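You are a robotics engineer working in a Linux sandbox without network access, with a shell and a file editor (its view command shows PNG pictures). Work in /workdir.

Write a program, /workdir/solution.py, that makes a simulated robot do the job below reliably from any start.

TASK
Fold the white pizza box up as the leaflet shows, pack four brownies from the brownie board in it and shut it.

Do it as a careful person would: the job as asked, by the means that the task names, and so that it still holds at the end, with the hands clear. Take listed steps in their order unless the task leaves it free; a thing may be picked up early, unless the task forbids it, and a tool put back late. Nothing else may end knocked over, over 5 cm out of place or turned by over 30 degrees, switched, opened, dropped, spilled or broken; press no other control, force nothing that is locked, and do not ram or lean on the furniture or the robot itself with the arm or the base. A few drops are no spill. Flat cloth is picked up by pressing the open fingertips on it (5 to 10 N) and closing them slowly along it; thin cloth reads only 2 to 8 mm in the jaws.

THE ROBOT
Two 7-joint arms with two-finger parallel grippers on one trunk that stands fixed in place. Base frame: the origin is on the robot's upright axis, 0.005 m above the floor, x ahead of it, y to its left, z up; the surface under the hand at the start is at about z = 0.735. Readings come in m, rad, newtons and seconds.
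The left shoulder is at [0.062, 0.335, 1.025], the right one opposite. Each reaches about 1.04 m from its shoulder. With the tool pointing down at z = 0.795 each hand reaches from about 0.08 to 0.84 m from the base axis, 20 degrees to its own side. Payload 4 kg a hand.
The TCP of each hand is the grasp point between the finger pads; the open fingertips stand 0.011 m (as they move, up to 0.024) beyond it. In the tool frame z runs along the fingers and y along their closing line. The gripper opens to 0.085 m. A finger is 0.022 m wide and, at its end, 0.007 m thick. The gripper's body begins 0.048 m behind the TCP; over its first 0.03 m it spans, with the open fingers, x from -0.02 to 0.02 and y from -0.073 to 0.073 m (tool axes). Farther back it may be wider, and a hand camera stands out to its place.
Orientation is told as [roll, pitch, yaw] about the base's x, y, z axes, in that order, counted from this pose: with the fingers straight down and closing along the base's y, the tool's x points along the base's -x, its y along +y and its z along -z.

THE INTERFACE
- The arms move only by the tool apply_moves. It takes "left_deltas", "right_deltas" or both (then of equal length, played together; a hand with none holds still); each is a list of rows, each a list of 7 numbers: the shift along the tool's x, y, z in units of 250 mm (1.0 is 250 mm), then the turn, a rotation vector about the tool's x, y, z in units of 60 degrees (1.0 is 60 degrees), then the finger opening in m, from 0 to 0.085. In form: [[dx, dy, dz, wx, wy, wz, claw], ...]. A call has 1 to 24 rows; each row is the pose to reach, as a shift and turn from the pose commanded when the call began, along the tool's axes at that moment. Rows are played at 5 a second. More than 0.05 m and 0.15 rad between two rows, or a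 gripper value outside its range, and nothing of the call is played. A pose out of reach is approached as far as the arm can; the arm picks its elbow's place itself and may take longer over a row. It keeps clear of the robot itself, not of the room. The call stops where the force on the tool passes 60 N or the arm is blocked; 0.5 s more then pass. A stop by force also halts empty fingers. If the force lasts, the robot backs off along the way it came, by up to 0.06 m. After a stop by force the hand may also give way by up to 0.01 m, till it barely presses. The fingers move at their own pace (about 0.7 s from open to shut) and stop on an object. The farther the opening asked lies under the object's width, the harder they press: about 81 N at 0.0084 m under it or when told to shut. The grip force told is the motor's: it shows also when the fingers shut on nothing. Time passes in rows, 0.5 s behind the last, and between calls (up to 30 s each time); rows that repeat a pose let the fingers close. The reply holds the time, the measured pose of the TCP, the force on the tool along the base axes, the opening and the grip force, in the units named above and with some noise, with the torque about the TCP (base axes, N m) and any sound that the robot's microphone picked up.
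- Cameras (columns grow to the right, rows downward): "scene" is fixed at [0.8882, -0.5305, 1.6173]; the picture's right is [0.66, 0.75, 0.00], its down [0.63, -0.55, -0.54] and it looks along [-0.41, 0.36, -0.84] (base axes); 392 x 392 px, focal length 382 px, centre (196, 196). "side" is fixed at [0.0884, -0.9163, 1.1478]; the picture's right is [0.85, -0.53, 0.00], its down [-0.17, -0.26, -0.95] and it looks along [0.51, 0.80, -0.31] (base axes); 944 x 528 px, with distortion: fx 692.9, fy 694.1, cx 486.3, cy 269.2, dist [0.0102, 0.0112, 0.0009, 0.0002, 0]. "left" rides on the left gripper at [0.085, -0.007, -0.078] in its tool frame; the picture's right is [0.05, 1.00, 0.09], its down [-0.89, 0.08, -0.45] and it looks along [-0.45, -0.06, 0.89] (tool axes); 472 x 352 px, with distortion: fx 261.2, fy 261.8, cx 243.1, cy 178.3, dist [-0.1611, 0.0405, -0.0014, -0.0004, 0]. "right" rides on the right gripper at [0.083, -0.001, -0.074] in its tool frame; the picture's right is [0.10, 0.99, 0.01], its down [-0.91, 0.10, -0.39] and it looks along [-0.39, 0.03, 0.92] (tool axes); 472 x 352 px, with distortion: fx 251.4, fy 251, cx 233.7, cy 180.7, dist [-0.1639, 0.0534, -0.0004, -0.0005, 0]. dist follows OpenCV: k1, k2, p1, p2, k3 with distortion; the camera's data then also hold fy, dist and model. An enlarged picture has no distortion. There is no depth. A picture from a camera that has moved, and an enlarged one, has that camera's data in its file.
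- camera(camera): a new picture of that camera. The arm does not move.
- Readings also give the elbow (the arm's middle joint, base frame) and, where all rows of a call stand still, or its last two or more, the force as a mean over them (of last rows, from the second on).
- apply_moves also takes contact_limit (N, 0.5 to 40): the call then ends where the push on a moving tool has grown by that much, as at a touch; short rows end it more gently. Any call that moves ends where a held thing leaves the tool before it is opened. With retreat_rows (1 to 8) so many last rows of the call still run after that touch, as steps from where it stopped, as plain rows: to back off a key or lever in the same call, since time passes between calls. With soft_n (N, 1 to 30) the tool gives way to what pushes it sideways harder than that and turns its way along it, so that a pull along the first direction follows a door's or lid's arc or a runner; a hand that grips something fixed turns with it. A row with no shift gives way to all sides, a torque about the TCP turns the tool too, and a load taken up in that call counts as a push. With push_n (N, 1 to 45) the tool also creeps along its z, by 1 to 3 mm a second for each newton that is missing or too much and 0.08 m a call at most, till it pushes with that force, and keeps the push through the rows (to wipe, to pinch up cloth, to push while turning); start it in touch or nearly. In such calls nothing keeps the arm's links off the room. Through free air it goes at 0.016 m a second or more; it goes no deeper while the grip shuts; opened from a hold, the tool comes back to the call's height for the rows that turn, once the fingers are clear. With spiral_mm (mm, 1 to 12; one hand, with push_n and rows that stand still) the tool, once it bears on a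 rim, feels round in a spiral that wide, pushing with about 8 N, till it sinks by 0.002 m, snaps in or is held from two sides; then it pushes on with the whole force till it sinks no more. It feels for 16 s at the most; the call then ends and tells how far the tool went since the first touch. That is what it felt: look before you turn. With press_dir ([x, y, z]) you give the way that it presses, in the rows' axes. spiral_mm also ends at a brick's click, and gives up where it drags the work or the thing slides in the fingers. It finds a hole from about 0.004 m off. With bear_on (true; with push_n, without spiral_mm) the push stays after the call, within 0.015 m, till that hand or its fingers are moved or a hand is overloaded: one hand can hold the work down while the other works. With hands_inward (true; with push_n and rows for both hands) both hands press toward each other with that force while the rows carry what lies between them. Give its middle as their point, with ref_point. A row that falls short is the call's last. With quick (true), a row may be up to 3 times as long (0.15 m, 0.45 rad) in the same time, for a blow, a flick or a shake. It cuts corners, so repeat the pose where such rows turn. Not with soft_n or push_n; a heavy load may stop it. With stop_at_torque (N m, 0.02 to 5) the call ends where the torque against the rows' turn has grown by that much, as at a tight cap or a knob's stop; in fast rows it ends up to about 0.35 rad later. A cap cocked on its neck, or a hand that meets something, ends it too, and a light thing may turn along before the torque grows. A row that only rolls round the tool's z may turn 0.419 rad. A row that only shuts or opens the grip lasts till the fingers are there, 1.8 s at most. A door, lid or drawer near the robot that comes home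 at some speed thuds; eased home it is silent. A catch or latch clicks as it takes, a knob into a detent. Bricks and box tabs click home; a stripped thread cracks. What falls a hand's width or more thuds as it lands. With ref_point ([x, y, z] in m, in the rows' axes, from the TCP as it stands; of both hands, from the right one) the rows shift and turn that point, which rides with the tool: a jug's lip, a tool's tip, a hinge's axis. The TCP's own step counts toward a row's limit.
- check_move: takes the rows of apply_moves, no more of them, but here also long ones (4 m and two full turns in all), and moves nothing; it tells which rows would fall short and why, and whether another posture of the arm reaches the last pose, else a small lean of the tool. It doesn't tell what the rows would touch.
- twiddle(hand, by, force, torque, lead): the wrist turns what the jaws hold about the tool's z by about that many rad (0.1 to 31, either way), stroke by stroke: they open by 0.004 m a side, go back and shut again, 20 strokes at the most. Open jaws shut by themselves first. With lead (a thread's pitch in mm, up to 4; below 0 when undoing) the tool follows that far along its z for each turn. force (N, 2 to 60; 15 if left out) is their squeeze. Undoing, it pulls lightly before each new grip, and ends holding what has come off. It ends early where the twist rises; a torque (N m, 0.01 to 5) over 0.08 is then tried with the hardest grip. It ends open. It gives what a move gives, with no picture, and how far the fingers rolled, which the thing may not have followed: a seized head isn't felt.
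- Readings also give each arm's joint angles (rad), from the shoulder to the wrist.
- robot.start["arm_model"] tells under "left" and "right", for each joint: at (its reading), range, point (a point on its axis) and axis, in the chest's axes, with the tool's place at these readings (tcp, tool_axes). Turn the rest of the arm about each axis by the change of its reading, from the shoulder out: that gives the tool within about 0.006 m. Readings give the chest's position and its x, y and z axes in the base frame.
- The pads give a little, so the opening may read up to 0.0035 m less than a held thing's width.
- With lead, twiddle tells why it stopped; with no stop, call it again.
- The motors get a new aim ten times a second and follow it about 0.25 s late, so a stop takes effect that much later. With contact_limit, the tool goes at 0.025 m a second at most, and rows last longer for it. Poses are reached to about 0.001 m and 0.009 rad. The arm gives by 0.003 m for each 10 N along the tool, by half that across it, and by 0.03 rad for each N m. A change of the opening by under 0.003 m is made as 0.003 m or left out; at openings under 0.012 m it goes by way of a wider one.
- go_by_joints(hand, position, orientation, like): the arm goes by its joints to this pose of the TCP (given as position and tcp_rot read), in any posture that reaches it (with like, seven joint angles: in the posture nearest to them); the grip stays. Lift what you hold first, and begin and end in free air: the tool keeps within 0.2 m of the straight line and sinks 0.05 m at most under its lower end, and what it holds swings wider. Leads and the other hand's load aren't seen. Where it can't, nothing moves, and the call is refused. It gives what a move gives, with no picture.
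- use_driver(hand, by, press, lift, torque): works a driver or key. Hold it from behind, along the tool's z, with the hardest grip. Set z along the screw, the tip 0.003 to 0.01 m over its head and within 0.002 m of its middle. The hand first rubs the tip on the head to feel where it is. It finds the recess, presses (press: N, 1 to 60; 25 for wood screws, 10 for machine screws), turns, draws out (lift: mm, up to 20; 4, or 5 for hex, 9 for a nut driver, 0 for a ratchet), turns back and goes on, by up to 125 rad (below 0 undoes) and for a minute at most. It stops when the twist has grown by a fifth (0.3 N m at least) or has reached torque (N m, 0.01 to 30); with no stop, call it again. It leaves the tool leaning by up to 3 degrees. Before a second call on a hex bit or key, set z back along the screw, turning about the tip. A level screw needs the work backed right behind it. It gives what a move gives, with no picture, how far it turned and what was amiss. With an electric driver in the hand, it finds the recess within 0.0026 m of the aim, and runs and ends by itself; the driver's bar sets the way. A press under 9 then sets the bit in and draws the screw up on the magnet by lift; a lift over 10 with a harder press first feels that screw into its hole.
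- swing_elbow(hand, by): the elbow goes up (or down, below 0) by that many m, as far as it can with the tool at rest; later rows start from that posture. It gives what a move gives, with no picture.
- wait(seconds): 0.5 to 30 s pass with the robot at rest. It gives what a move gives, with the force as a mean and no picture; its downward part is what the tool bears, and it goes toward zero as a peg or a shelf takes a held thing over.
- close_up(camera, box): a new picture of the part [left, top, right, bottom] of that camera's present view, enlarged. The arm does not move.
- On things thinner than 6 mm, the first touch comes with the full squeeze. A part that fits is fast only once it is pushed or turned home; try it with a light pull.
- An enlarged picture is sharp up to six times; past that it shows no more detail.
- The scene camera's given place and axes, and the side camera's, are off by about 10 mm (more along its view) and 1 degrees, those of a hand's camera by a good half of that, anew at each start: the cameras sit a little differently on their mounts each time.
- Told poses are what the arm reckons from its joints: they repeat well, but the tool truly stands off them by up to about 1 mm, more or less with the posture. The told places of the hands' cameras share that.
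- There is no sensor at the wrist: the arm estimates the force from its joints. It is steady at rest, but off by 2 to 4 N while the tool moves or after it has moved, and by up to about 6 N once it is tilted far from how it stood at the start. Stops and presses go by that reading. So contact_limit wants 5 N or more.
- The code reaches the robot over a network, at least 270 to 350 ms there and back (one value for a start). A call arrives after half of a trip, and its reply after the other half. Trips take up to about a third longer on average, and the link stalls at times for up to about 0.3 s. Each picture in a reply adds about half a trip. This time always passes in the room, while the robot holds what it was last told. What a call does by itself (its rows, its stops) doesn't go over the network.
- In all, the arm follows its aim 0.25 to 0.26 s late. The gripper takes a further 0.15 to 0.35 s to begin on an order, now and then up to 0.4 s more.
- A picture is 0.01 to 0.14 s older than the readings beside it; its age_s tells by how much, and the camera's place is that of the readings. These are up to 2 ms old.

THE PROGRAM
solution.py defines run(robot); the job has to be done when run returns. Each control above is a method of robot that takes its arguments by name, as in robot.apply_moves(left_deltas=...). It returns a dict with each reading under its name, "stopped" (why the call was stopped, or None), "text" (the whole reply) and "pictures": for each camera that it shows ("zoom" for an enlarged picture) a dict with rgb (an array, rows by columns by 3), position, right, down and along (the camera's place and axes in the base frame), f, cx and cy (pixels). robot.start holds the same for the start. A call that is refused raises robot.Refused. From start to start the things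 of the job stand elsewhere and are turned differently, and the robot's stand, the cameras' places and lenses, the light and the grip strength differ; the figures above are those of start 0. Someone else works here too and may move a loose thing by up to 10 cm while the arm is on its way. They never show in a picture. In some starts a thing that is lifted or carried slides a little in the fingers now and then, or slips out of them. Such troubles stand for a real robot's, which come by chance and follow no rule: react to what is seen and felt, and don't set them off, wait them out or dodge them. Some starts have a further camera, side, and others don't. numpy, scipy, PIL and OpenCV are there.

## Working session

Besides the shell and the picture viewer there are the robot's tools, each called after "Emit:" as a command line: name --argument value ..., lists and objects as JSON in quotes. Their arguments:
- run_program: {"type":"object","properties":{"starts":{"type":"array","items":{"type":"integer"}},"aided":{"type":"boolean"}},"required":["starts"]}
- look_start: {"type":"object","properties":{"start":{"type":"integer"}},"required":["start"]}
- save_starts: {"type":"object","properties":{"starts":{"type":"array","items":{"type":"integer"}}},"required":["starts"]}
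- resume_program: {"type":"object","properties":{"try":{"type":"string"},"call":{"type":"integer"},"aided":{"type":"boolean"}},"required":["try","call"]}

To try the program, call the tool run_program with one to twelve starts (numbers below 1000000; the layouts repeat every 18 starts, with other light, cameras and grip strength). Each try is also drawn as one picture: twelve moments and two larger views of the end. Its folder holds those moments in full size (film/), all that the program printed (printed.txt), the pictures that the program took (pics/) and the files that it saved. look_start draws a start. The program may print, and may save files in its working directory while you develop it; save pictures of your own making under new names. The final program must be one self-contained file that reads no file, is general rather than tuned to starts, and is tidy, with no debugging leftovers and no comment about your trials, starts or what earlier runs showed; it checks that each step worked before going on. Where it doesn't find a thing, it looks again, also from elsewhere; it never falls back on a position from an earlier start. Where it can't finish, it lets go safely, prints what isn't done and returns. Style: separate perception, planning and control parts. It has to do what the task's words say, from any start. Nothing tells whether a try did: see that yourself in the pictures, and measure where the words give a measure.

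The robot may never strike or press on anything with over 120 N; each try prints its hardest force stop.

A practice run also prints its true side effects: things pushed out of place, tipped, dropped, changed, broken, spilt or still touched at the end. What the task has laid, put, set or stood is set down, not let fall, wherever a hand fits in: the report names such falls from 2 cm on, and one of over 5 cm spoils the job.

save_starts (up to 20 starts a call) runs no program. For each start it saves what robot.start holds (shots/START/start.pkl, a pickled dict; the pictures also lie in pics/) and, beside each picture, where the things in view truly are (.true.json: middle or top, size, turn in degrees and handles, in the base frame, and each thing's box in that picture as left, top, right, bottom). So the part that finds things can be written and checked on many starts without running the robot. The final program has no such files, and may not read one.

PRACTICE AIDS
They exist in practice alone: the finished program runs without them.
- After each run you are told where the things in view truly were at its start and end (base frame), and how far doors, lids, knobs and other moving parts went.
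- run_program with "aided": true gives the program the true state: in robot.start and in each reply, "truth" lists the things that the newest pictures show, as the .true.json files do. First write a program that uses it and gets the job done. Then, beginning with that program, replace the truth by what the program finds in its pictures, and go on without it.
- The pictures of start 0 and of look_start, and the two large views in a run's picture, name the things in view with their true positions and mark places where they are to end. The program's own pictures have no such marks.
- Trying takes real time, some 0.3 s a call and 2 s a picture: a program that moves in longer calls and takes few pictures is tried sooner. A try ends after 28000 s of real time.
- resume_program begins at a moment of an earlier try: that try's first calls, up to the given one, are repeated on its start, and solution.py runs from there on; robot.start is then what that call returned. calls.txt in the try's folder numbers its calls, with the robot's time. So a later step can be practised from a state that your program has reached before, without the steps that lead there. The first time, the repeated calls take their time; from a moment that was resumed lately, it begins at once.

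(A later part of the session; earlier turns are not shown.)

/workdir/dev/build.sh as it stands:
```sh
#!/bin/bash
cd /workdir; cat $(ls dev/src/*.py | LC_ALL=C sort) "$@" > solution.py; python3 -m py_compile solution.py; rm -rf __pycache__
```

```bash
cd /workdir && cat dev/src/2b_folds.py dev/src/1b_things.py
```

```text
# The folds. A flap's frame lies on its crease, with x pointing outward along the flat flap.

def outward(side):
    return 90 - 90 * side


def pressing_pose(box, x, y, camera, lean, toward):
    """Shut fingers, their lowest corner on the box's floor."""
    corner = 11 * abs(cosd(camera - toward)) + 7 * abs(sind(camera - toward))
    return box.hand(x, y, CARD + corner * sind(lean), camera, 0, lean, toward)


def side_strokes(box, side, camera):
    """A pad lifts the side wall by its edge, then folds it far over, so that it springs back upright."""
    flap = box.sub(side * SIDE_X, 0, yaw=outward(side))
    bite, radius = SIDE - 10.5, 0.7 * SIDE

    def pad(x, z):
        return flap.hand(x, 0, z + 0.7, camera - outward(side), 60, 6, 0, pad=0)

    over = [pad(SIDE, 2), pad(0.75 * SIDE, 0.41 * SIDE), pad(0.5 * SIDE, 0.58 * SIDE)]
    over += [pad(radius * cosd(a) + 1.5 * sind(a), 1.5 + radius * sind(a) - 1.5 * cosd(a))
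             for a in np.linspace(90, 155, 5)]
    return [Stroke([pad(SIDE + 8, 70), pad(SIDE + 8, 8)]),
            Stroke([pad(SIDE + 8, -3), pad(bite, -3), pad(bite, -3)], 5),
            Stroke([pad(bite * cosd(a), (bite + 2) * sind(a)) for a in np.linspace(6, 55, 9)], 6),
            Stroke([pad(SIDE + 6, 23), pad(SIDE + 6, 3)], 12),
            Stroke(over, 9, dwell=6),
            Stroke(over[-2:2:-1] + [pad(0.5 * SIDE, radius + 5), pad(0.5 * SIDE, 80)], 15)]


def ear_strokes(box, side, end):
    """Shut fingers fold an ear far in, from where it springs back square, or to lean on the front wall."""
    slope, far = 77, 170 if end > 0 else 140

    def behind(angle, up=16):
        thick = 1.5 + 11 * abs(sind(angle)) + 7 * abs(cosd(angle))
        along, inward = 36 * cosd(angle) + thick * sind(angle), 36 * sind(angle) - thick * cosd(angle)
        return box.hand(side * (SIDE_X + up * cosd(slope) - inward * sind(slope)), end * (EAR_Y + along),
                        1.5 + up * sind(slope) + inward * cosd(slope) / 2, 90, 0, 12, outward(side))

    return [Stroke([behind(-20, 70), behind(-20)]),
            Stroke([behind(a) for a in np.linspace(0, 90, 7)], 10),
            Stroke([behind(a) for a in np.linspace(90, far, 7)] + [behind(far)] * 3, 10),
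            Stroke([behind(a) for a in np.linspace(far, 90, 4)] + [behind(90, 80)], 15)]


def upright_strokes(box, side):
    """Pushes a side wall back upright after its ears were folded."""
    flap = box.sub(side * SIDE_X, 0, yaw=outward(side))

    def tips(x, z):
        return flap.hand(x, 0, z, 90 - outward(side))

    return [Stroke([tips(30, 85), tips(30, 30)]), Stroke([tips(7, 30), tips(7, 30), tips(25, 30)], 8),
            Stroke([tips(30, 90)])]


def behind_edge(wall, bend, overlap):
    """Where an upright finger ends that touches the inner wall from behind."""
    (edge_x, edge_z), (x, z) = (on_inner_wall(wall, bend, INNER_WALL - short) for short in (0, overlap))
    return (x, z) if x > edge_x else (edge_x, edge_z - overlap)


def front_lift_strokes(box):
    """A pad lifts the front's free edge and breaks its creases, that of the inner wall the more."""
    flap, length = front_frame(box), WALL + INNER_WALL

    def pad(x, z, lean=7):
        return flap.hand(x, 0, z + 0.7, -90, 50, lean, 0, pad=0)

    def on_edge(wall, bend, bite, lean):
        x, z = behind_edge(wall, bend, 3.5)
        return pad(x - bite, z, lean)

    way = [(3, 4, 10, 7), (6, 11, 10, 7), (9, 22, 9, 7), (13, 36, 7, 2), (19, 52, 5, -4), (28, 70, 3, -10),
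           (34, 82, 3, -12)]
    return [Stroke([pad(length + 8, 90), pad(length + 8, 8)]),
            Stroke([pad(length + 8, -3), pad(length - 10, -3), pad(length - 10, -3)], 5),
            Stroke([pad(length - 11, 15), pad(length - 10, 5), pad(length + 3, 4), pad(length + 3, -1),
                    pad(length - 10, -1)], 4),
            Stroke([on_edge(*stage) for stage in way], 8),
            Stroke([pad(35, 75, -5), pad(80, 75, 0), pad(80, 110, 0)], 20)]


def front_roll_strokes(box, start=(12, 36)):
    """Stands the front up from these angles; then one pad backs it and the other rolls its inner wall over the ears."""
    def inner_pad(x, z, opening=0, lean=0):
        return front_frame(box).hand(x, 0, z, -90, opening, lean, 0, pad=180)

    def shut_behind(wall, bend, gap=-2, overlap=7.5):
        x, z = behind_edge(wall, bend, overlap)
        return inner_pad(x + 7 + gap, z)

    def astride(inner, outer):
        span = np.subtract(outer, inner)
        return inner_pad(*inner, np.linalg.norm(span), -heading(span))

    ready = shut_behind(*start, 16, 12)
    way = [(start[0] + share * (79 - start[0]), bend) for share, bend in ((0.25, 58), (0.45, 74), (0.7, 83), (1, 89))]
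    strokes = [Stroke([ready.shifted(55 * UP)] * 4 + [ready], 20),
               Stroke([shut_behind(*start, -4, 12)] + [shut_behind(*angles) for angles in way], 7),
               Stroke([inner_pad(-25, 53, opening) for opening in [*range(4, 49, 4), 48]]),
               Stroke([astride((-25, 52), (21, 38))], 7),
               Stroke([astride((-25, 52), (11, 38))] * 3 + [astride((-34, 51), (2, 37))], 4),
               Stroke([astride((-34, 42), (3, 35))], 4)]
    # An open fingertip curls if it is dragged, so it keeps to one spot of the card till that is steep.
    for angle, radius in ((15, 27.5), (30, 28), (45, 29), (56, 30), (63, 33), (63, 37)):
        x, z = -6.5 - radius * cosd(angle) - 1.5 * sind(angle), 42 - radius * sind(angle)
        strokes.append(Stroke([astride((x, z), (4, min(z, 33)))] * 2, 5))
    # Leaning outward lifts the tabs over the floor.
    return strokes + [Stroke([inner_pad(2 - opening, 8, opening, lean)] * 3, 5)
                      for opening, lean in ((25, 0), (22, 1), (18, 3), (14, 5), (10, 7), (6, 0))]


def front_rock_strokes(box, height):
    """Pulls a little and rocks the squeezing fingers, which walks tabs on that stick on the floor."""
    return [Stroke([front_frame(box).hand(-3, 0, height + 4, -90, 4, lean, 0)] * 2, 5) for lean in (0, 6, 12, 0)]


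def front_slot_strokes(box):
    """The inner pad draws the tabs down into their slots as it lets go."""
    def inner_pad(x, z, opening):
        return front_frame(box).hand(x, 0, z, -90, opening, pad=180)

    return [Stroke([inner_pad(-2, 8, 15)] * 3 + [inner_pad(-2, 0, 15)] * 3 + [inner_pad(-11, 1, 15)], 2),
            Stroke([inner_pad(-16, 6, 26)] * 3 + [inner_pad(-16, 76, 26)])]


def front_click_strokes(box):
    """Shut fingers press ever harder on the top of the front."""
    def tips(z):
        return front_frame(box).hand(-7, 0, z, -90)

    return [Stroke([tips(70)] * 4 + [tips(52)]), *(Stroke([tips(z)], 4) for z in range(44, 20, -4))]


def lid_lift_strokes(box):
    """A pad lifts the lid by the edge of its flap till it stands, and the fingers take hold of it."""
    flap, length = box.sub(0, END_Y, yaw=90), WALL + LID + FLAP
    bite = LID + FLAP - 7

    def pad(x, z, lean=7):
        return flap.hand(x, 0, z + 0.8, -90, 44, lean, 0, pad=0)

    def on_lid(wall, slope, along=bite, lean=7):
        return pad(WALL * cosd(wall) + along * cosd(slope), WALL * sind(wall) + along * sind(slope) - 1, lean)

    standing = lid_frame(box, 8, 90)
    return [Stroke([pad(length + 8, 90), pad(length + 8, 8)]),
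            Stroke([pad(length + 8, -3), pad(length - 7, -3), pad(length - 7, -3)], 5),
            Stroke([on_lid(2, 5), on_lid(4, 12)], 10),
            Stroke([on_lid(5, 22), on_lid(4, 35)], 12),
            Stroke([on_lid(2, 50), on_lid(2, 62)], 15),
            Stroke([on_lid(5, 75, 160, 3), on_lid(8, 89, 155, 0)], 20),
            Stroke([on_lid(8, 89, 125, 0)] + [standing.hand(0, 1.5 - gap / 2, 125, 0, gap) for gap in (30, 20, 10)]
                   + [standing.hand(0, 0, 125, 0, 1)] * 4)]


def back_wall_strokes(box):
    """Pulls the held lid forward till the back wall stands, and lets both spring back."""
    def holding(wall, slope, opening=1, up=125):
        return lid_frame(box, wall, slope).hand(0, 0, up, 0, opening)

    return [Stroke([holding(25, 90), holding(45, 90), holding(60, 93)], 10),
            Stroke([holding(75, 97), holding(92, 100)], 10),
            Stroke([holding(70, 88), holding(50, 80)] + [holding(50, 80, 40)] * 4, 20),
            Stroke([holding(45, 70, 40), holding(45, 70, 40, 200)], 20)]


LID_AT_REST = (38.5, 72)


def wing_pinch(box, side, angle, opening, up=105):
    wing = lid_frame(box, *LID_AT_REST).sub(side * WING_X, 0, yaw=-side * angle)
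    return wing.hand(side * 28, 0, up, 0, opening, 15, outward(side))


def wing_grasp_strokes(box, side):
    return [Stroke([box.hand(side * 112, 160, 215, 0, 50)] + [wing_pinch(box, side, 0, 50, up) for up in (138, 105)]),
            Stroke([wing_pinch(box, side, 0, 1)] * 2)]


def wing_turn_strokes(box, side):
    """Turns the held wing in as far as the fingers fit, and lets it go."""
    def turning(start, end, count):
        return [wing_pinch(box, side, angle, 1) for angle in np.linspace(start, end, count)]

    return [Stroke(turning(0, 60, 9)), Stroke(turning(60, 125, 9)),
            Stroke(turning(125, 60, 5) + [wing_pinch(box, side, 60, 25)] * 2 + [wing_pinch(box, side, 60, 25, 200)])]


def across_wing(box, side, out, front, up=116, back=1.5, opening=None, lean=25, away=0):
    """One pad behind the lid near a wing's crease, the other by `out` and `front` from it, on the wing."""
    span = np.array([out / cosd(lean), front])
    width = np.linalg.norm(span)
    axes = turn("y", side * lean) @ turn("z", side * np.degrees(np.arctan2(*span)))
    pivot = lid_frame(box, LID_AT_REST[0] + 8, 90).sub(side * (WING_X - 20 + away), back, up, axes=axes)
    return pivot.hand(side * 11, -width / 2, 0, 0, width if opening is None else opening)


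def wing_flatten_strokes(box, side):
    """Squeezes a wing flat against the lid, from where it springs back square."""
    def across(*place, **more):
        return across_wing(box, side, *place, **more)

    def folding(start, end, count):
        return [across(20 + 26 * cosd(a) + 1.5 * sind(a), 1.5 + 26 * sind(a) - 1.5 * cosd(a))
                for a in np.linspace(start, end, count)]

    return [Stroke([across(50, 35, up, 58, lean=0, away=55) for up in (170, 116)]
                   + [across(50, 35, 116, 58), across(50, 35), across(46, 24), across(46, 24)]),
            Stroke(folding(55, 100, 7)), Stroke(folding(100, 140, 6)),
            Stroke([across(0, 14), across(0, 8), across(0, 7, opening=5)])]


def wing_release_strokes(box, side):
    return [Stroke([across_wing(box, side, 0, 7, opening=50), across_wing(box, side, 15, 60, back=45),
                    across_wing(box, side, 15, 60, 190, 60, lean=0, away=10)])]


def flap_pinch(box, share, angle, opening, up=12):
    """On the lid's flap, with the lid laid back by a share of the way that keeps the hand upright."""
    wall, slope = np.array(LID_AT_REST) * (1 - share) + np.array([28, 50]) * share
    return lid_frame(box, wall, slope).sub(-40, 0, LID, axes=turn("x", angle)).hand(0, 0, up, 0, opening)


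def flap_grasp_strokes(box):
    return [Stroke([flap_pinch(box, 0, 0, 50, 60), flap_pinch(box, 0, 0, 50)]), Stroke([flap_pinch(box, 0, 0, 1)] * 2)]


def flap_turn_strokes(box):
    """Creases the flap only so far that its spring later holds the lid shut."""
    return [Stroke([flap_pinch(box, t, 100 * t, 1) for t in np.linspace(0, 1, 11)]),
            Stroke([flap_pinch(box, t, 50 + 50 * t, 1) for t in np.linspace(1, 0, 6)]),
            Stroke([flap_pinch(box, 0, 50, 30)] * 2 + [flap_pinch(box, 0, 50, 30, 60)])]


BERTHS = [(-35, 37), (35, 37), (-35, -23), (35, -23)]
GRIP_HEIGHT, CARRYING_HEIGHT = 4.0, 47.0


def brownie_pose(place, height, opening):
    """The fingers astride a brownie's place, closing along its x."""
    return place.hand(0, 2, GRIP_HEIGHT + height, 90, opening, 8, -90)


def carrying_way(start, box, berth):
    """Low over the table to above the berth, and higher only where the brownie passes over the rim."""
    goal = brownie_pose(box.sub(*berth), CARRYING_HEIGHT, start.opening)
    poses = divided(start, free_way("right", start, goal), 15)
    beyond = [(np.abs(box.local(pose.tips)[:2]) - (SIDE_X, END_Y)).max() for pose in poses]
    return [pose.shifted(UP * np.clip((80 - gap) / 4, 0, 7)) for pose, gap in zip(poses, beyond)] + [goal]


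def laying_strokes(box, berth, opening):
    place = box.sub(*berth, CARD)
    return [Stroke([brownie_pose(place, height, opening) for height in (CARRYING_HEIGHT - CARD, 12)], 20),
            Stroke([brownie_pose(place, 0.5, opening)], 5)]


def shutting_turns(box):
    """Strokes of both hands in turn: the left lays the lid over, the right tucks its flap in."""
    def front(y, z, lean=45):
        return box.hand(0, y - 7 * cosd(lean), z - 7 * sind(lean), 0, 0, lean, -90)

    def back(y, z):
        return box.hand(0, y + 7, z, 0)

    def on_flap(slope, bend):
        angle = slope + bend
        return front(END_Y + LID * cosd(slope) + 20 * cosd(angle) + 1.5 * sind(angle),
                     1.5 + WALL + LID * sind(slope) + 20 * sind(angle) - 1.5 * cosd(angle), 30)

    return [("left", Stroke([back(250, 220), back(230, 58)])),
            ("right", Stroke([front(-100, 90), front(-100, 32), front(-79, 32)])),
            *(("left", Stroke([back(*spot)], 10)) for spot in ((130, 58), (100, 58), (80, 60), (62, 60), (48, 57))),
            ("right", Stroke([front(-125, 40), front(-125, 135, 30), on_flap(143, 50)])),
            ("right", Stroke([on_flap(150, 50), on_flap(159, 50)], 10)),
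            ("left", Stroke([back(55, 75), back(100, 60), back(100, 30), back(79, 30)], 20)),
            ("right", Stroke([on_flap(159, bend) for bend in (70, 85, 100, 112)], 5)),
            ("right", Stroke([on_flap(164, 112), on_flap(169, 108)], 5)),
            ("right", Stroke([front(-90, 55, 30), front(-90, 110, 20)], 15)),
            ("right", Stroke([front(-48, 100, 15), front(-48, 60, 15)], 15)),
            ("right", Stroke([front(-48, 46, 15)], 5))]


Block = namedtuple("Block", "place size")


def dark_spots(view, low, high, height):
    """Middles of brownie-sized dark patches on this level, the clearest first."""
    chart = Chart(np.array(low[:2]) - 45, np.array(high[:2]) + 45, height, 2.0)
    red, shown = chart.read(view, view.rgb[..., 0])
    red = cv2.blur(red, (3, 3))
    core = ndimage.maximum_filter(cv2.blur(np.where(shown, red, np.float32(255)), (9, 9)), 7)
    ring = [np.roll(red * shown, (round(22 * sind(a)), round(22 * cosd(a))), (0, 1)) for a in range(0, 360, 20)]
    contrast = cv2.GaussianBlur(np.log((np.percentile(ring, 40, axis=0) + 5) / (core + 5)), (0, 0), 2)
    peaks = (contrast == ndimage.maximum_filter(contrast, 31)) & (contrast > 0.3)
    return chart.points[peaks][np.argsort(-contrast[peaks])]


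def fit_block(views, foot, height, sizes, play):
    """The square block whose edges show best, standing within `play` of `foot`."""
    cell = sizes[0] / 90
    steps = np.arange(-sizes[1] / 2 - play, sizes[1] / 2 + play, cell)
    band = np.linspace(-0.4, 0.4, 15) * sizes[0]

    def edge_strength(frame):
        strength = 0
        for view, level in itertools.product(views, (0, height)):
            pixels = view.project(frame.at(np.concatenate(np.meshgrid(steps, band, level), axis=-1)))
            colours = np.array([sample(view.rgb[..., k], pixels) for k in range(3)])
            slopes = ndimage.gaussian_filter1d(colours - 0.6 * colours[2], 1.3, order=1) * view.shows(pixels)
            in_sight = (level > 0) | (np.sign(steps) * (frame.local(view.eye)[0] - steps) > 0)
            strength = strength + np.linalg.norm(np.median(slopes, axis=1), axis=0) * in_sight
        return np.sqrt(strength)

    def best_at(frame):
        strengths = np.array([edge_strength(frame), edge_strength(frame.sub(0, 0, yaw=90))])
        pairs = [strengths[:, :-span] + strengths[:, span:] for span in range(90, int(sizes[1] / cell))]
        pair = max(pairs, key=lambda both: both.max(axis=1).sum())
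        size = (len(steps) - pair.shape[1]) * cell
        return pair.max(axis=1).sum(), Block(frame.sub(*(steps[pair.argmax(axis=1)] + size / 2)), size)

    block = Block(Frame(foot), 0)
    for turns in (range(0, 90, 3), range(-4, 5)):
        block = max((best_at(block.place.sub(0, 0, yaw=by)) for by in turns), key=lambda found: found[0])[1]
    return block


def beyond_block(block, points):
    """Level distances of the points from a block, below zero within it."""
    beyond = np.abs(block.place.local(points)[..., :2]) - block.size / 2
    return np.linalg.norm(np.maximum(beyond, 0), axis=-1) + np.minimum(beyond.max(axis=-1), 0)


def within(outline, points):
    """Which of the points, in the outline's own frame, lie inside it."""
    low = outline[:, :2].min(axis=0) - 2
    columns, rows = (outline[:, :2].max(axis=0) - low + 3).astype(int)
    mask = cv2.fillPoly(np.zeros((rows, columns), np.float32), [np.round(outline[:, :2] - low).astype(np.int32)], 1)
    return sample(mask, points[..., :2] - low) > 0.5


def table_edge(points, votes, headings):
    """The line that cuts off the most cells that aren't wood, as a frame with x pointing onto the table."""
    best = (np.inf, None)
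    for angle in headings:
        depths = Frame(yaw=angle).local(points)[:, 0]
        order = np.argsort(depths)
        cut_off = np.cumsum(votes[order])
        if cut_off.min() < best[0]:
            best = (cut_off.min(), Frame(points[order[cut_off.argmin()]], angle))
    return best[1]


class Table:
    """A map of the table top: where it ends, and how far it is to the things that stand on it."""

    def __init__(self, views, blank):
        self.chart = chart = Chart((100, -700), (1100, 800), blank.origin[2], 5.0)
        card = within(BLANK_OUTLINE, blank.local(chart.points))
        near_card = ndimage.binary_dilation(card, iterations=3)
        around = ndimage.binary_dilation(near_card, iterations=12) & ~near_card
        wood, pale = np.zeros(card.shape), np.zeros(card.shape)
        for hand in HANDS:
            warmth, shown = map(np.array, zip(*(chart.read(view, view.warmth) for view in views if view.name == hand)))
            if (shown & card).sum() > 100:
                warm = warmth > (np.median(warmth[shown & card]) + np.median(warmth[shown & around])) / 2
                wood += (shown & warm).sum(axis=0)
                pale += (shown & ~warm & ~near_card).sum(axis=0)
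        votes = np.sign(wood - pale)
        near, left = chart.points[..., 0] < 520, chart.points[..., 1] > 450
        front = table_edge(chart.points[near], votes[near], range(-20, 21))
        self.edges = [front, table_edge(chart.points[left], votes[left], [front.yaw - 90])]
        far = (chart.points[..., 0] > 650) & (chart.points[..., 1] < 150) & ~near_card
        covered = ((pale > 0) | far) & (wood == 0) & (self.from_edge(chart.points) > 30)
        parts, _ = ndimage.label(ndimage.binary_opening(covered, np.ones((3, 3))))
        stand = (parts > 0) & (np.bincount(parts.ravel())[parts] * chart.cell ** 2 > 12000)
        stand[:, -1] = True
        self.to_stand = chart.cell * ndimage.distance_transform_edt(~stand)
        self.board = None

    def from_edge(self, points):
        return np.min([edge.local(points)[..., 0] for edge in self.edges], axis=0)

    def clearance(self, points):
        """Distances to the leaflet's stand, the board with its brownies and what juts over the table's left end."""
        height = points[..., 2] - self.chart.height
        stand = np.hypot(sample(self.to_stand, self.chart.cells(points)), np.maximum(height - STAND_HEIGHT, 0))
        board = np.maximum(beyond_block(self.board, points), height - BOARD_HEIGHT - BROWNIE_HEIGHT)
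        return np.min([stand, board, self.edges[1].local(points)[..., 0] - np.clip(height, 0, 80)], axis=0)


def top_patch(view, image, place, half=12):
    """The image's values where a brownie at this place has its top."""
    steps = np.linspace(-half, half, 9)
    return sample(image, view.project(place.at([(x, y, BROWNIE_HEIGHT) for x in steps for y in steps])))


def stands_out(view, place):
    """Whether a brownie's top at this place is both darker and less warm than the wood round it, as no shadow is."""
    ring = view.project(place.at([(50 * cosd(a), 50 * sind(a), BROWNIE_HEIGHT) for a in range(0, 360, 10)]))
    ring = ring[view.shows(ring)]
    return len(ring) > 0 and all(
        np.percentile(sample(image, ring), 65) - np.median(top_patch(view, image, place)) > least
        for image, least in ((np.log(view.rgb[..., 0] + 6), 0.35), (view.warmth, 0.08)))


def darkness(view, place, half=12):
    """How dark a brownie's top at this place is against the whole picture."""
    red = view.rgb[..., 0]
    return 1 - np.percentile(top_patch(view, red, place, half), 40) / np.median(red[view.clear > 0])


def without_dark_things(view):
    masked, red = copy.copy(view), cv2.blur(view.rgb[..., 0], (3, 3))
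    broad = ndimage.minimum_filter(ndimage.maximum_filter(red, 11), 21)
    masked.clear = view.clear * (broad > 0.55 * ndimage.maximum_filter(broad, 61))
    return masked


def find_board(views, table):
    """The board, looked for under the brownies."""
    top = table.chart.height + BOARD_HEIGHT + BROWNIE_HEIGHT
    spots = np.array([spot[:2] for view in views for spot in dark_spots(view, (200, -650), (800, 600), top)
                      if table.from_edge(spot) > 25 and stands_out(view, Frame(spot - BROWNIE_HEIGHT * UP))])
    if len(spots) < 4:
        raise Failure("the brownies aren't found")
    gaps = cdist(spots, spots)
    spots = spots[gaps[gaps.sum(axis=1).argmin()] < BOARD_SIZES[1]]
    middle = (spots.min(axis=0) + spots.max(axis=0)) / 2
    overhead = sorted(views, key=lambda view: np.linalg.norm(view.eye[:2] - middle))[:2]
    return fit_block([without_dark_things(view) for view in overhead], (*middle, table.chart.height),
                     BOARD_HEIGHT, BOARD_SIZES, 25)


def over_tray(box, point):
    return (np.abs(box.local(point)[:2]) < (SIDE_X, END_Y)).all()


def loose_brownies(view, table, box):
    """The brownies on the board and on the table that a picture shows from nearly above."""
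    level = table.chart.height
    feet = [(spot[0], spot[1], level + BOARD_HEIGHT * (beyond_block(table.board, spot) < 0))
            for spot in dark_spots(view, view.eye - 230, view.eye + 230, level + BOARD_HEIGHT / 2 + BROWNIE_HEIGHT)
            if table.from_edge(spot) > 25 and not over_tray(box, spot)]
    blocks = [fit_block([view], foot, BROWNIE_HEIGHT, BROWNIE_SIZES, 14) for foot in feet]
    return [block for block in blocks if stands_out(view, block.place)]


class TrayView(namedtuple("TrayView", "view box")):
    """A picture of the open box from above. Against one of the empty box, it tells brownies from shadows."""

    def brightness(self, spot):
        view, box = self
        patch = top_patch(view, view.blue, box.sub(spot[0], spot[1], CARD))
        return (np.percentile(patch, 70) + 5) / (np.percentile(top_patch(view, view.blue, box, 80), 90) + 5)

    def holds(self, spot, empty):
        return self.brightness(spot) < 0.6 * empty.brightness(spot)

    def brownies(self, empty):
        view, box = self
        spots = dark_spots(view, box.origin - 110, box.origin + 110, box.origin[2] + CARD + BROWNIE_HEIGHT)
        blocks = [fit_block([view], spot - BROWNIE_HEIGHT * UP, BROWNIE_HEIGHT, BROWNIE_SIZES, 14)
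                  for spot in spots if over_tray(box, spot)]
        return [block for block in blocks if self.holds(box.local(block.place.origin), empty)]
```

```bash
cd /workdir && cat runs/066_start7/log.txt | cut -c1-200 | tail -75; echo ------; cat runs/066_start9/log.txt | cut -c1-220 | tail -32
```

```text
c249 t553 v54 play l w8.3 g24 e(-11.3 -3.8 0.1 2.0) L=37 RLW=126
c250 t555 v54 play l w62.7 g0 e(-11.8 -2.9 0.1 2.0) 
c255 t565 v56 locate 0.99 e(-0.0 -0.8 0.1 -0.2) L=42 RLW=67
c261 t576 v58 begin 0,2,35 gl0.88 e(-0.0 -0.8 0.1 -0.2) BW=36
c263 t579 v58 play l w2.7 g35 e(-0.0 -0.8 0.1 -0.2) 
c266 t587 v58 play l w29.9 g0 e(-0.0 -0.8 0.1 0.8) BW=33 LF=49
c271 t597 v60 locate 1.00 e(0.4 -0.3 0.1 0.6) 
c274 t598 v62 locate 0.99 e(0.3 -0.4 0.1 0.6) 
c281 t609 v65 close_in (-1,0,13 y4 s44.6/46 t0)(-1,-2,13 y0 s43.3/46 t0) d0.23 e(0.3 -0.4 0.1 0.6) 
c289 t621 v65 take sq7.0 f4.1 (0,0,13 y0 s45.8/46 t0) e(0.3 -0.4 0.1 0.6) 
c291 t623 v66 expect_held d0.36 f3.5 (0,-1,13 y0 s0.0/46 t0) e(0.3 -0.4 0.1 0.6) 
c294 t632 v67 expect_held d0.61 f3.9 (2,-1,12 y0 s0.0/46 t0) e(0.3 -0.4 0.1 0.6) 
c296 t635 v67 play r w38.8 g4 e(0.3 -0.4 0.1 0.6) 
c301 t641 v69 locate 0.99 e(0.4 -0.3 0.1 0.6) 
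c308 t653 v72 close_in (-1,1,13 y0 s43.3/46 t0)(-1,-1,13 y1 s41.9/46 t0) d0.37 e(0.4 -0.3 0.1 0.6) 
  ! c315 stopped in row 2 (right hand): the held thing left the tool; the commanded pose is now the measured one 
c317 t666 v72 take sq6.2 f3.2 (0,-1,13 y0 s45.8/46 t0) e(0.4 -0.3 0.1 0.6) 
c319 t668 v73 expect_held d0.58 f3.0 (0,-2,14 y0 s0.0/46 t0) e(0.4 -0.3 0.1 0.6) 
c322 t677 v74 expect_held d0.41 f2.8 (0,-3,13 y0 s0.0/46 t0) e(0.4 -0.3 0.1 0.6) 
c324 t680 v74 play r w39.6 g3 e(0.4 -0.3 0.1 0.6) 
c329 t686 v76 locate 1.00 e(0.2 -0.3 0.1 0.6) 
c336 t698 v79 close_in (49,-68,13 y11 s43.7/46 t0)(88,-40,13 y-39 s45.6/46 t0) d-0.29 e(0.2 -0.3 0.1 0.6) 
PRINT c336 Trying again: the brownie isn't where it was.
c342 t707 v81 locate 1.00 e(0.4 -0.3 0.1 0.6) 
c349 t719 v84 close_in (-1,0,13 y-1 s43.7/46 t0)(-1,-2,13 y0 s43.3/46 t0) d0.36 e(0.4 -0.3 0.1 0.6) 
c357 t731 v84 take sq6.5 f4.0 (0,-2,13 y0 s45.8/46 t0) e(0.4 -0.3 0.1 0.6) 
c359 t732 v85 expect_held d0.62 f3.7 (0,-2,13 y0 s0.0/46 t0) e(0.4 -0.3 0.1 0.6) 
c362 t740 v86 expect_held d0.26 f3.8 (0,-2,13 y0 s0.0/46 t0) e(0.4 -0.3 0.1 0.6) 
c364 t744 v86 play r w38.8 g4 e(0.4 -0.3 0.1 0.6) 
c369 t749 v88 locate 0.99 e(0.3 -0.5 0.1 0.5) 
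c376 t761 v91 close_in (1,1,13 y-2 s43.7/46 t0)(-1,-2,13 y0 s43.3/46 t0) d0.55 e(0.3 -0.5 0.1 0.5) 
  ! c382 stopped in row 2 (right hand): the held thing left the tool; the commanded pose is now the measured one 
c386 t777 v91 take sq9.8 f5.1 (-1,-2,13 y0 s45.8/46 t0) e(0.3 -0.5 0.1 0.5) 
c388 t778 v92 expect_held d0.69 f5.1 (0,-2,13 y0 s0.0/46 t0) e(0.3 -0.5 0.1 0.5) 
c391 t786 v93 expect_held d0.25 f4.9 (1,-3,13 y0 s0.0/46 t0) e(0.3 -0.5 0.1 0.5) 
c393 t789 v93 play r w36.0 g5 e(0.3 -0.5 0.1 0.5) 
c398 t795 v95 locate 1.00 e(0.2 -0.6 0.1 0.5) 
c402 t804 v96 play l w0.0 g37 e(0.2 -0.6 0.1 0.5) 
c403 t805 v96 play r w0.0 g28 e(0.2 -0.6 0.1 0.5) 
c404 t808 v96 play l w0.0 g37 e(0.2 -0.6 0.1 0.5) BW=51 L=52
c405 t810 v96 play l w0.0 g37 e(0.2 -0.6 0.1 0.5) BW=59 L=57
c406 t811 v96 play l w0.0 g38 e(0.3 -2.9 0.1 0.5) BW=63
c407 t812 v96 play l w0.0 g37 e(0.7 -3.7 0.1 0.5) BW=79
c408 t814 v96 play l w0.0 g38 e(0.3 -5.1 0.1 -0.5) BW=90 L=54
c409 t816 v96 play r w0.0 g29 e(0.4 -7.3 0.1 -0.5) RLW=38
c410 t818 v96 play r w0.0 g28 e(0.4 -7.3 0.1 -0.5) L=68 LF=60
c411 t821 v96 play l w0.0 g37 e(0.4 -7.3 0.1 -0.5) 
c412 t823 v96 play r w0.0 g28 e(0.6 0.7 0.1 0.5) L=71 LF=93
c413 t825 v96 play r w0.0 g29 e(-0.3 0.2 0.1 0.5) L=78 LF=101
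c414 t827 v96 play r w0.0 g29 e(1.7 -18.0 0.1 0.5) BW=72 L=51 LF=54
c415 t829 v96 play r w0.0 g29 e(1.7 -18.0 0.1 0.5) BW=68 L=61 LF=112
c416 t830 v96 play r w0.0 g28 e(1.7 -18.0 0.1 0.5) LF=117
c422 t840 v98 locate 0.77 e(-0.5 -0.5 0.1 0.3) L=44 LF=62 RLW=27
c422 t840 v98 is_shut [0.0] e(-0.5 -0.5 0.1 0.3) 
PRINT c422 Trying again: the lid isn't shut.
c427 t845 v100 locate 0.78 e(-0.1 -0.2 0.1 0.3) 
c429 t852 v100 play l w0.0 g37 e(-0.1 -0.2 0.1 0.3) BW=50
c430 t854 v100 play r w0.0 g27 e(-0.1 -0.2 0.1 0.3) 
c431 t856 v100 play l w0.0 g37 e(-0.1 -0.2 0.1 0.3) BW=56 L=47
c432 t858 v100 play l w0.0 g37 e(-0.1 -0.2 0.1 0.3) BW=64 L=51
c433 t859 v100 play l w0.0 g37 e(-0.1 -0.2 0.1 0.3) BW=69
c434 t860 v100 play l w0.0 g37 e(0.0 -2.4 0.1 0.3) BW=81 L=56
c435 t862 v100 play l w0.0 g37 e(0.5 -3.3 0.1 0.3) BW=90 L=60
c436 t865 v100 play r w0.0 g26 e(-0.4 -3.8 0.1 0.3) 
c437 t867 v100 play r w0.0 g26 e(-0.4 -3.8 0.1 0.3) L=65 LF=66
c438 t869 v100 play l w0.0 g37 e(-0.4 -3.8 0.1 0.3) 
c439 t871 v100 play r w0.0 g26 e(0.0 -2.4 0.1 0.3) LF=111
c440 t873 v100 play r w0.0 g26 e(0.0 -2.4 0.1 0.3) L=70
c441 t875 v100 play r w0.0 g27 e(0.0 -17.2 0.1 0.3) BW=73 L=50 LF=63
c442 t878 v100 play r w0.0 g26 e(0.0 -17.2 0.1 0.3) L=60 LF=114
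c443 t879 v100 play r w0.0 g26 e(0.9 -16.7 0.1 0.3) BW=69 LBE=89
c449 t889 v102 locate 0.75 e(0.2 0.2 0.1 0.2) L=44 LF=65
c449 t889 v102 is_shut [0.0] e(0.2 0.2 0.1 0.2) 
PRINT c449 Stopped: the lid isn't shut. Not done: shutting the box.
END BW=69 FW=89 IW=97 L=44 LBE=89 LF=65 LFE=89 LLW=92 LS=89 RBE=92 RFE=89 RLW=27 RS=89 WT=81
------
c124 t282 v32 fold_ears_of [0.63, 0.47] e(-0.3 1.2 0.2 -0.2) 
c130 t293 v34 begin 0,0,34 gl1.00 e(-0.3 1.2 0.2 -0.2) 
c135 t308 v34 play r w50.5 g0 e(-0.3 1.2 0.2 -0.2) FW=11 WT=35
c139 t314 v36 locate 1.00 e(0.1 0.9 0.2 -0.2) 
c141 t319 v37 see_front [12.0, 33.0] e(0.1 0.9 0.2 -0.2) 
c141 t319 v37 front_stands 0.02 e(0.1 0.9 0.2 -0.2) 
c143 t321 v38 see_front [12.0, 33.0] e(0.1 0.9 0.2 -0.2) 
c149 t331 v40 begin 1,-1,34 gl1.00 e(0.1 0.9 0.2 -0.2) 
  ! c160 stopped in row 2 (right hand): the held thing left the tool; the commanded pose is now the measured one 
c168 t369 v40 play r w9.3 g12 e(0.3 -0.0 0.2 -0.2) FW=89 IW=108 LFE=89 LS=88 RFE=89 RS=88 WT=71
  ! c169 click, click
c170 t375 v40 play r w25.7 g0 e(0.3 -0.0 0.2 -0.2) IW=97 WT=81
c175 t384 v42 locate 1.00 e(-0.1 0.4 0.2 -0.1) 
c175 t384 v42 front_stands 1.0 e(-0.1 0.4 0.2 -0.1) 
c185 t407 v44 locate 1.00 e(0.6 -0.3 0.2 0.2) 
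c185 t407 v44 slide 472,211,749,-20 e(0.6 -0.3 0.2 0.2) 
c192 t421 v46 begin 1,2,33 gl0.95 e(0.6 -0.3 0.2 0.2) 
c199 t436 v46 play l w0.0 g25 e(0.6 -0.3 0.2 0.2) L=32
PRINT c199 Trying again: the card isn't between the fingers as it should be.
c207 t450 v48 locate 0.98 e(0.7 -0.5 0.2 -0.0) LF=57
c214 t465 v50 begin -2,0,34 gl0.94 e(0.7 -0.5 0.2 -0.0) 
c221 t481 v50 play l w0.0 g28 e(0.7 -0.5 0.2 -0.0) 
PRINT c221 Trying again: the card isn't between the fingers as it should be.
c229 t496 v52 locate 0.98 e(0.5 -0.6 0.2 -0.1) LF=64
c236 t510 v54 begin 1,0,33 gl0.94 e(0.5 -0.6 0.2 -0.1) 
c243 t526 v54 play l w0.0 g27 e(0.5 -0.6 0.2 -0.1) 
PRINT c243 Trying again: the card isn't between the fingers as it should be.
c251 t540 v56 locate 0.98 e(0.6 -0.5 0.2 -0.1) L=25 LF=69
c258 t554 v58 begin 0,0,34 gl0.94 e(0.6 -0.5 0.2 -0.1) 
c265 t569 v58 play l w0.0 g27 e(0.6 -0.5 0.2 -0.1) 
PRINT c265 Stopped: the card isn't between the fingers as it should be. Not done: raising the lid, folding the lid's flaps, packing the brownies, shutting the box.
END FW=89 IW=97 L=25 LBE=92 LF=69 LFE=89 LS=88 RBE=92 RFE=89 RS=88 WT=81
```

```bash
cd /workdir && cat runs/066_start7/log.txt | cut -c1-200 | head -n -74 | tail -28; ls runs/066_start7 | head -8; ls runs/066_start9/film; for r in runs/0[56]*; do grep -H "LW=" $r/log.txt 2>/dev/null | grep -v END | grep -E "play l w[4-9]\.|locate" | cut -c1-140 | awk '{printf "%s | ", $0} END {print ""}' | sed -e 's/e([^)]*)//g' -e 's/runs\///g' -e 's/\/log.txt//g' -e 's/ t[0-9]* v[0-9]*//g' | sed -E 's/\| [0-9]+_start[0-9]+:/| /g'; done | grep .
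```

```text
c138 t312 v37 see_front [16.5, 25.5] e(0.5 -0.1 0.1 -0.5) 
c138 t312 v37 front_stands 0.02 e(0.5 -0.1 0.1 -0.5) 
c140 t313 v38 see_front [16.5, 25.5] e(0.5 -0.1 0.1 -0.5) 
c146 t324 v40 begin 1,3,37 gl0.70 e(0.5 -0.1 0.1 -0.5) 
  ! c153 stopped in row 2 (right hand): the held thing left the tool; the commanded pose is now the measured one 
c165 t361 v40 play r w9.2 g33 e(0.5 -0.1 0.1 -0.5) FW=89 IW=108 LFE=89 LS=89 RFE=89 RS=89 WT=71
  ! c166 click, click
c167 t368 v40 play r w26.4 g0 e(0.5 -0.1 0.1 -0.5) IW=97 WT=81
c172 t377 v42 locate 1.00 e(0.7 -0.5 0.1 -0.4) 
c172 t377 v42 front_stands 1.0 e(0.7 -0.5 0.1 -0.4) 
c182 t400 v44 locate 0.99 e(-0.0 -0.3 0.1 0.3) 
c182 t400 v44 slide 450,150,744,-30 e(-0.0 -0.3 0.1 0.3) 
c189 t413 v46 begin -2,0,33 gl0.99 e(-0.0 -0.3 0.1 0.3) 
c196 t428 v46 play l w2.7 g41 e(-0.0 -0.3 0.1 0.3) L=82
c200 t438 v46 play l w39.9 g0 e(-0.0 -0.3 0.1 0.3) 
c206 t449 v48 locate 0.99 e(0.6 -0.4 0.1 0.3) L=36
c213 t463 v50 begin -1,1,35 gl1.00 e(0.6 -0.4 0.1 0.3) 
c215 t466 v50 play l w2.7 g42 e(0.6 -0.4 0.1 0.3) 
c218 t478 v50 play l w24.8 g0 e(0.6 -0.4 0.1 0.3) 
c223 t492 v50 play l w5.3 g19 e(1.4 0.1 0.1 -0.7) LLW=172
c224 t495 v50 play l w62.1 g0 e(1.9 -0.8 0.1 -0.7) 
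c230 t506 v52 locate 0.99 e(0.6 -0.2 0.1 0.0) L=41 LLW=92
c237 t520 v54 begin -2,1,35 gl0.98 e(0.6 -0.2 0.1 0.0) 
c239 t525 v54 play l w2.7 g40 e(0.6 -0.2 0.1 0.0) 
c242 t536 v54 play l w24.8 g0 e(0.6 -0.2 0.1 0.0) 
  ! c245 stopped in row 7 (left hand): the held thing left the tool; the commanded pose is now the measured one 
  ! c247 stopped in row 6 (left hand): the held thing left the tool; the commanded pose is now the measured one 
c249 t553 v54 play l w8.3 g24 e(-11.3 -3.8 0.1 2.0) L=37 RLW=126
calls.txt
film
film.png
log.txt
pics
printed.txt
solution.py
v000.pkl
00_0s.png
01_33s.png
02_63s.png
03_90s.png
04_117s.png
05_153s.png
06_199s.png
07_247s.png
08_308s.png
09_385s.png
10_483s.png
11_577s.png
050_start0:c210 play l w5.5  LLW=172 | c215 locate 0.99  BW=36 L=41 LLW=91 | c229 play l w5.5  RLW=172 | c235 locate 0.99  RLW=91 | 
050_start1:c233 play l w6.8  LLW=164 | c239 locate 1.00  L=42 LLW=86 | c254 play l w5.8  L=35 RLW=170 | c260 locate 1.00  L=42 RLW=89 | 
050_start10:c209 play l w6.1  LLW=171 | c214 locate 0.98  L=41 LLW=91 | c228 play l w5.1  L=36 RLW=172 | c233 locate 0.99  L=40 RLW=91 | 
059_start0:c228 play l w5.5 g29  L=37 LLW=172 | c233 locate 0.99  L=40 LLW=92 | c249 play l w5.5 g64  RLW=172 | c255 locate 0.99  RLW=93 | 
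059_start1:c254 play l w7.6 g8  LLW=162 | c260 locate 1.00  L=42 LLW=85 | c277 play l w8.6 g11  L=37 RLW=153 | c284 locate 0.99  L=42 RLW=81 | 
059_start4:c228 play l w5.6 g64  LLW=172 | c234 locate 0.95  L=41 LLW=91 | c251 play l w5.6 g20  L=38 RLW=172 | c257 locate 0.94  L=42 RLW=91 | 
066_start0:c221 play l w5.5 g19  LLW=172 | c226 locate 1.00  L=40 LLW=91 | c242 play l w5.5 g8  L=37 RLW=172 | c248 locate 0.99  L=41 RLW=91 | 
066_start11:c249 play l w5.5 g13  L=40 LLW=172 | c256 locate 0.99  LLW=90 | c273 play l w6.1 g4  RLW=170 | c279 locate 0.96  RLW=89 | 
066_start12:c223 play l w6.0 g4  LLW=171 | c230 locate 0.94  L=41 LLW=90 | c247 play l w5.7 g47  L=37 RLW=172 | c253 locate 0.95  L=40 RLW=95 | 
066_start7:c223 play l w5.3 g19  LLW=172 | c230 locate 0.99  L=41 LLW=92 | c249 play l w8.3 g24  L=37 RLW=126 | c255 locate 0.99  L=42 RLW=67 | c422 locate 0.77  L=44 LF=62 RLW=27 | 
066_start8:c224 play l w5.1 g16  LLW=172 | c231 locate 0.93  L=40 LLW=90 | c249 play l w5.5 g35  RLW=172 | c256 locate 0.94  RLW=92 | 
```

```bash
cd /workdir && cat dev/show.py dev/resume.py; cat dev/load.py
```

```text
exec(open('/workdir/dev/load.py').read())
# usage: show.py cols scale run:idx,idx ...
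ims=[]
for a in sys.argv[3:]:
    r,ks=a.split(':')
    for k in ks.split(','):
        fs=sorted(glob.glob('runs/%s/v*.pkl'%r.replace('_','_start'))); d=pickle.load(open(fs[int(k)],'rb')); im=np.array(d['picture']['rgb'],np.uint8)
        im=cv2.resize(im,None,fx=float(sys.argv[2]),fy=float(sys.argv[2]),interpolation=cv2.INTER_CUBIC)
        cv2.putText(im,r+':'+k,(3,12),0,0.4,(0,255,0)); ims.append(im)
grid(ims,int(sys.argv[1]))
# usage: resume.py RUN VIEW_INDEX 'statements'   (box = fit of views VIEW_INDEX-2, VIEW_INDEX-1)
import sys,base64,zlib,subprocess
__name__='x'
exec(open('/workdir/dev/t_br.py').read())
run,k,code=sys.argv[1].replace('_','_start'),int(sys.argv[2]),sys.argv[3]
fs,t=rebuild(run)
vs=[load(f) for f in fs[k-2:k]]
d=pickle.load(open(fs[k],'rb')) if k<len(fs) else None
keys=vs[0].d.get('marks') or eval(sys.argv[4])
allm={**FLAT_PARTS,**TRAY_PARTS}
box=Frame(*d['box']) if d and 'slide' not in d['who'] else fit_shape(vs,edges(*[allm[x] for x in keys]),Frame(*vs[0].d['box']),(12,6,3))[0]
L=lambda a:np.asarray(a).tolist()
st=dict(mounts={v.name:L(v.mount) for v in vs},box=(L(box.origin),float(box.yaw)),keys=keys,h=float(t.chart.height),edges=[(L(e.origin),float(e.yaw)) for e in t.edges],
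        board=(L(t.board.place.origin),float(t.board.place.yaw),float(t.board.size)),stand=base64.b64encode(zlib.compress(np.packbits(t.to_stand==0).tobytes())).decode())
open('/tmp/resume_part.py','w').write('''
import base64,zlib
ST=%r
def restored(robot):
    j=JOB[0]=Job(Counted(robot))
    for n,m in ST['mounts'].items(): j.arms.mounts[n][:]=m
    j.box=Frame(*ST['box']); allm={**FLAT_PARTS,**TRAY_PARTS}; j.marks={k:allm[k] for k in ST['keys']}
    if 'lid' not in j.marks: j.headroom['left']=225
    t=j.table=Table.__new__(Table); t.chart=Chart((100, -700), (1100, 800),ST['h'],5.0); t.edges=[Frame(*e) for e in ST['edges']]
    t.board=Block(Frame(*ST['board'][:2]),ST['board'][2]); sh=t.chart.points.shape[:2]
    m=np.unpackbits(np.frombuffer(zlib.decompress(base64.b64decode(ST['stand'])),np.uint8))[:sh[0]*sh[1]].reshape(sh)
    t.to_stand=5*ndimage.distance_transform_edt(m==0)
    return j
def run(robot):
    j=restored(robot); A=j.arms
    try:
%s
    except Exception as e:
        print('FAILED',e); log(traceback.format_exc()[-600:])
    log('END',' '.join('%%s=%%d'%%kv for kv in sorted(SEEN.items())))
'''%(st,'\n'.join('        '+l for l in code.split('\n'))))
subprocess.run(['dev/build.sh','dev/dbg.py','/tmp/resume_part.py'])
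print(st['box'])
import pickle,glob,json,time,sys,os
exec(''.join(open(f).read() for f in sorted(glob.glob('/workdir/dev/src/*.py'))))
np.set_printoptions(suppress=True,precision=1,linewidth=200)
def load(f,mounts=None):
    d=pickle.load(open(f,'rb'))
    v=View(d['name'],d['picture'],d['mount'] if mounts is None else mounts[d['name']],{h:Pose(*p) for h,p in d['hands'].items()})
    v.truth=d['truth']; v.d=d
    return v
def grid(ims,cols,out='/workdir/pics/m.png'):
    H=max(i.shape[0] for i in ims);W=max(i.shape[1] for i in ims)
    M=np.zeros((H*((len(ims)+cols-1)//cols),W*cols,3),np.uint8)
    for k,i in enumerate(ims):
        i=np.clip(i,0,255).astype(np.uint8); i=i if i.ndim==3 else i[...,None]
        M[k//cols*H:k//cols*H+i.shape[0],k%cols*W:k%cols*W+i.shape[1]]=i
    cv2.imwrite(out,M[...,::-1])
def tables():
    out={}
    for s,(d,o,yaw) in pickle.load(open('/workdir/dev/tables.pkl','rb')).items():
        t=Table.__new__(Table); t.__dict__.update(d); t.chart=Chart.__new__(Chart); t.chart.__dict__.update(d['chart'])
        t.edges=[Frame(*e) for e in d['edges']]; t.board=Block(Frame(*d['board'][:2]),d['board'][2]); out[s]=(t,Frame(o,yaw))
    return out
```

```bash
cd /workdir && python3 dev/show.py 3 1 066_7:52,53,54,55 066_9:46,47; sed -n '242,251p' runs/066_start7/calls.txt | cut -c1-260; echo; sed -n '192,200p' runs/066_start9/calls.txt | cut -c1-260
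```

```text
242 536.7 s apply_moves
243 542.9 s apply_moves
244 543.9 s apply_moves
245 546.5 s apply_moves
246 547.6 s apply_moves
247 550.2 s apply_moves
248 551.2 s apply_moves
249 553.0 s apply_moves
250 555.2 s apply_moves
251 557.6 s apply_moves

192 421.6 s apply_moves
193 423.8 s apply_moves
194 426.0 s apply_moves
195 427.8 s apply_moves
196 430.0 s apply_moves
197 432.1 s apply_moves
198 434.1 s apply_moves
199 436.5 s apply_moves
200 437.9 s apply_moves
```

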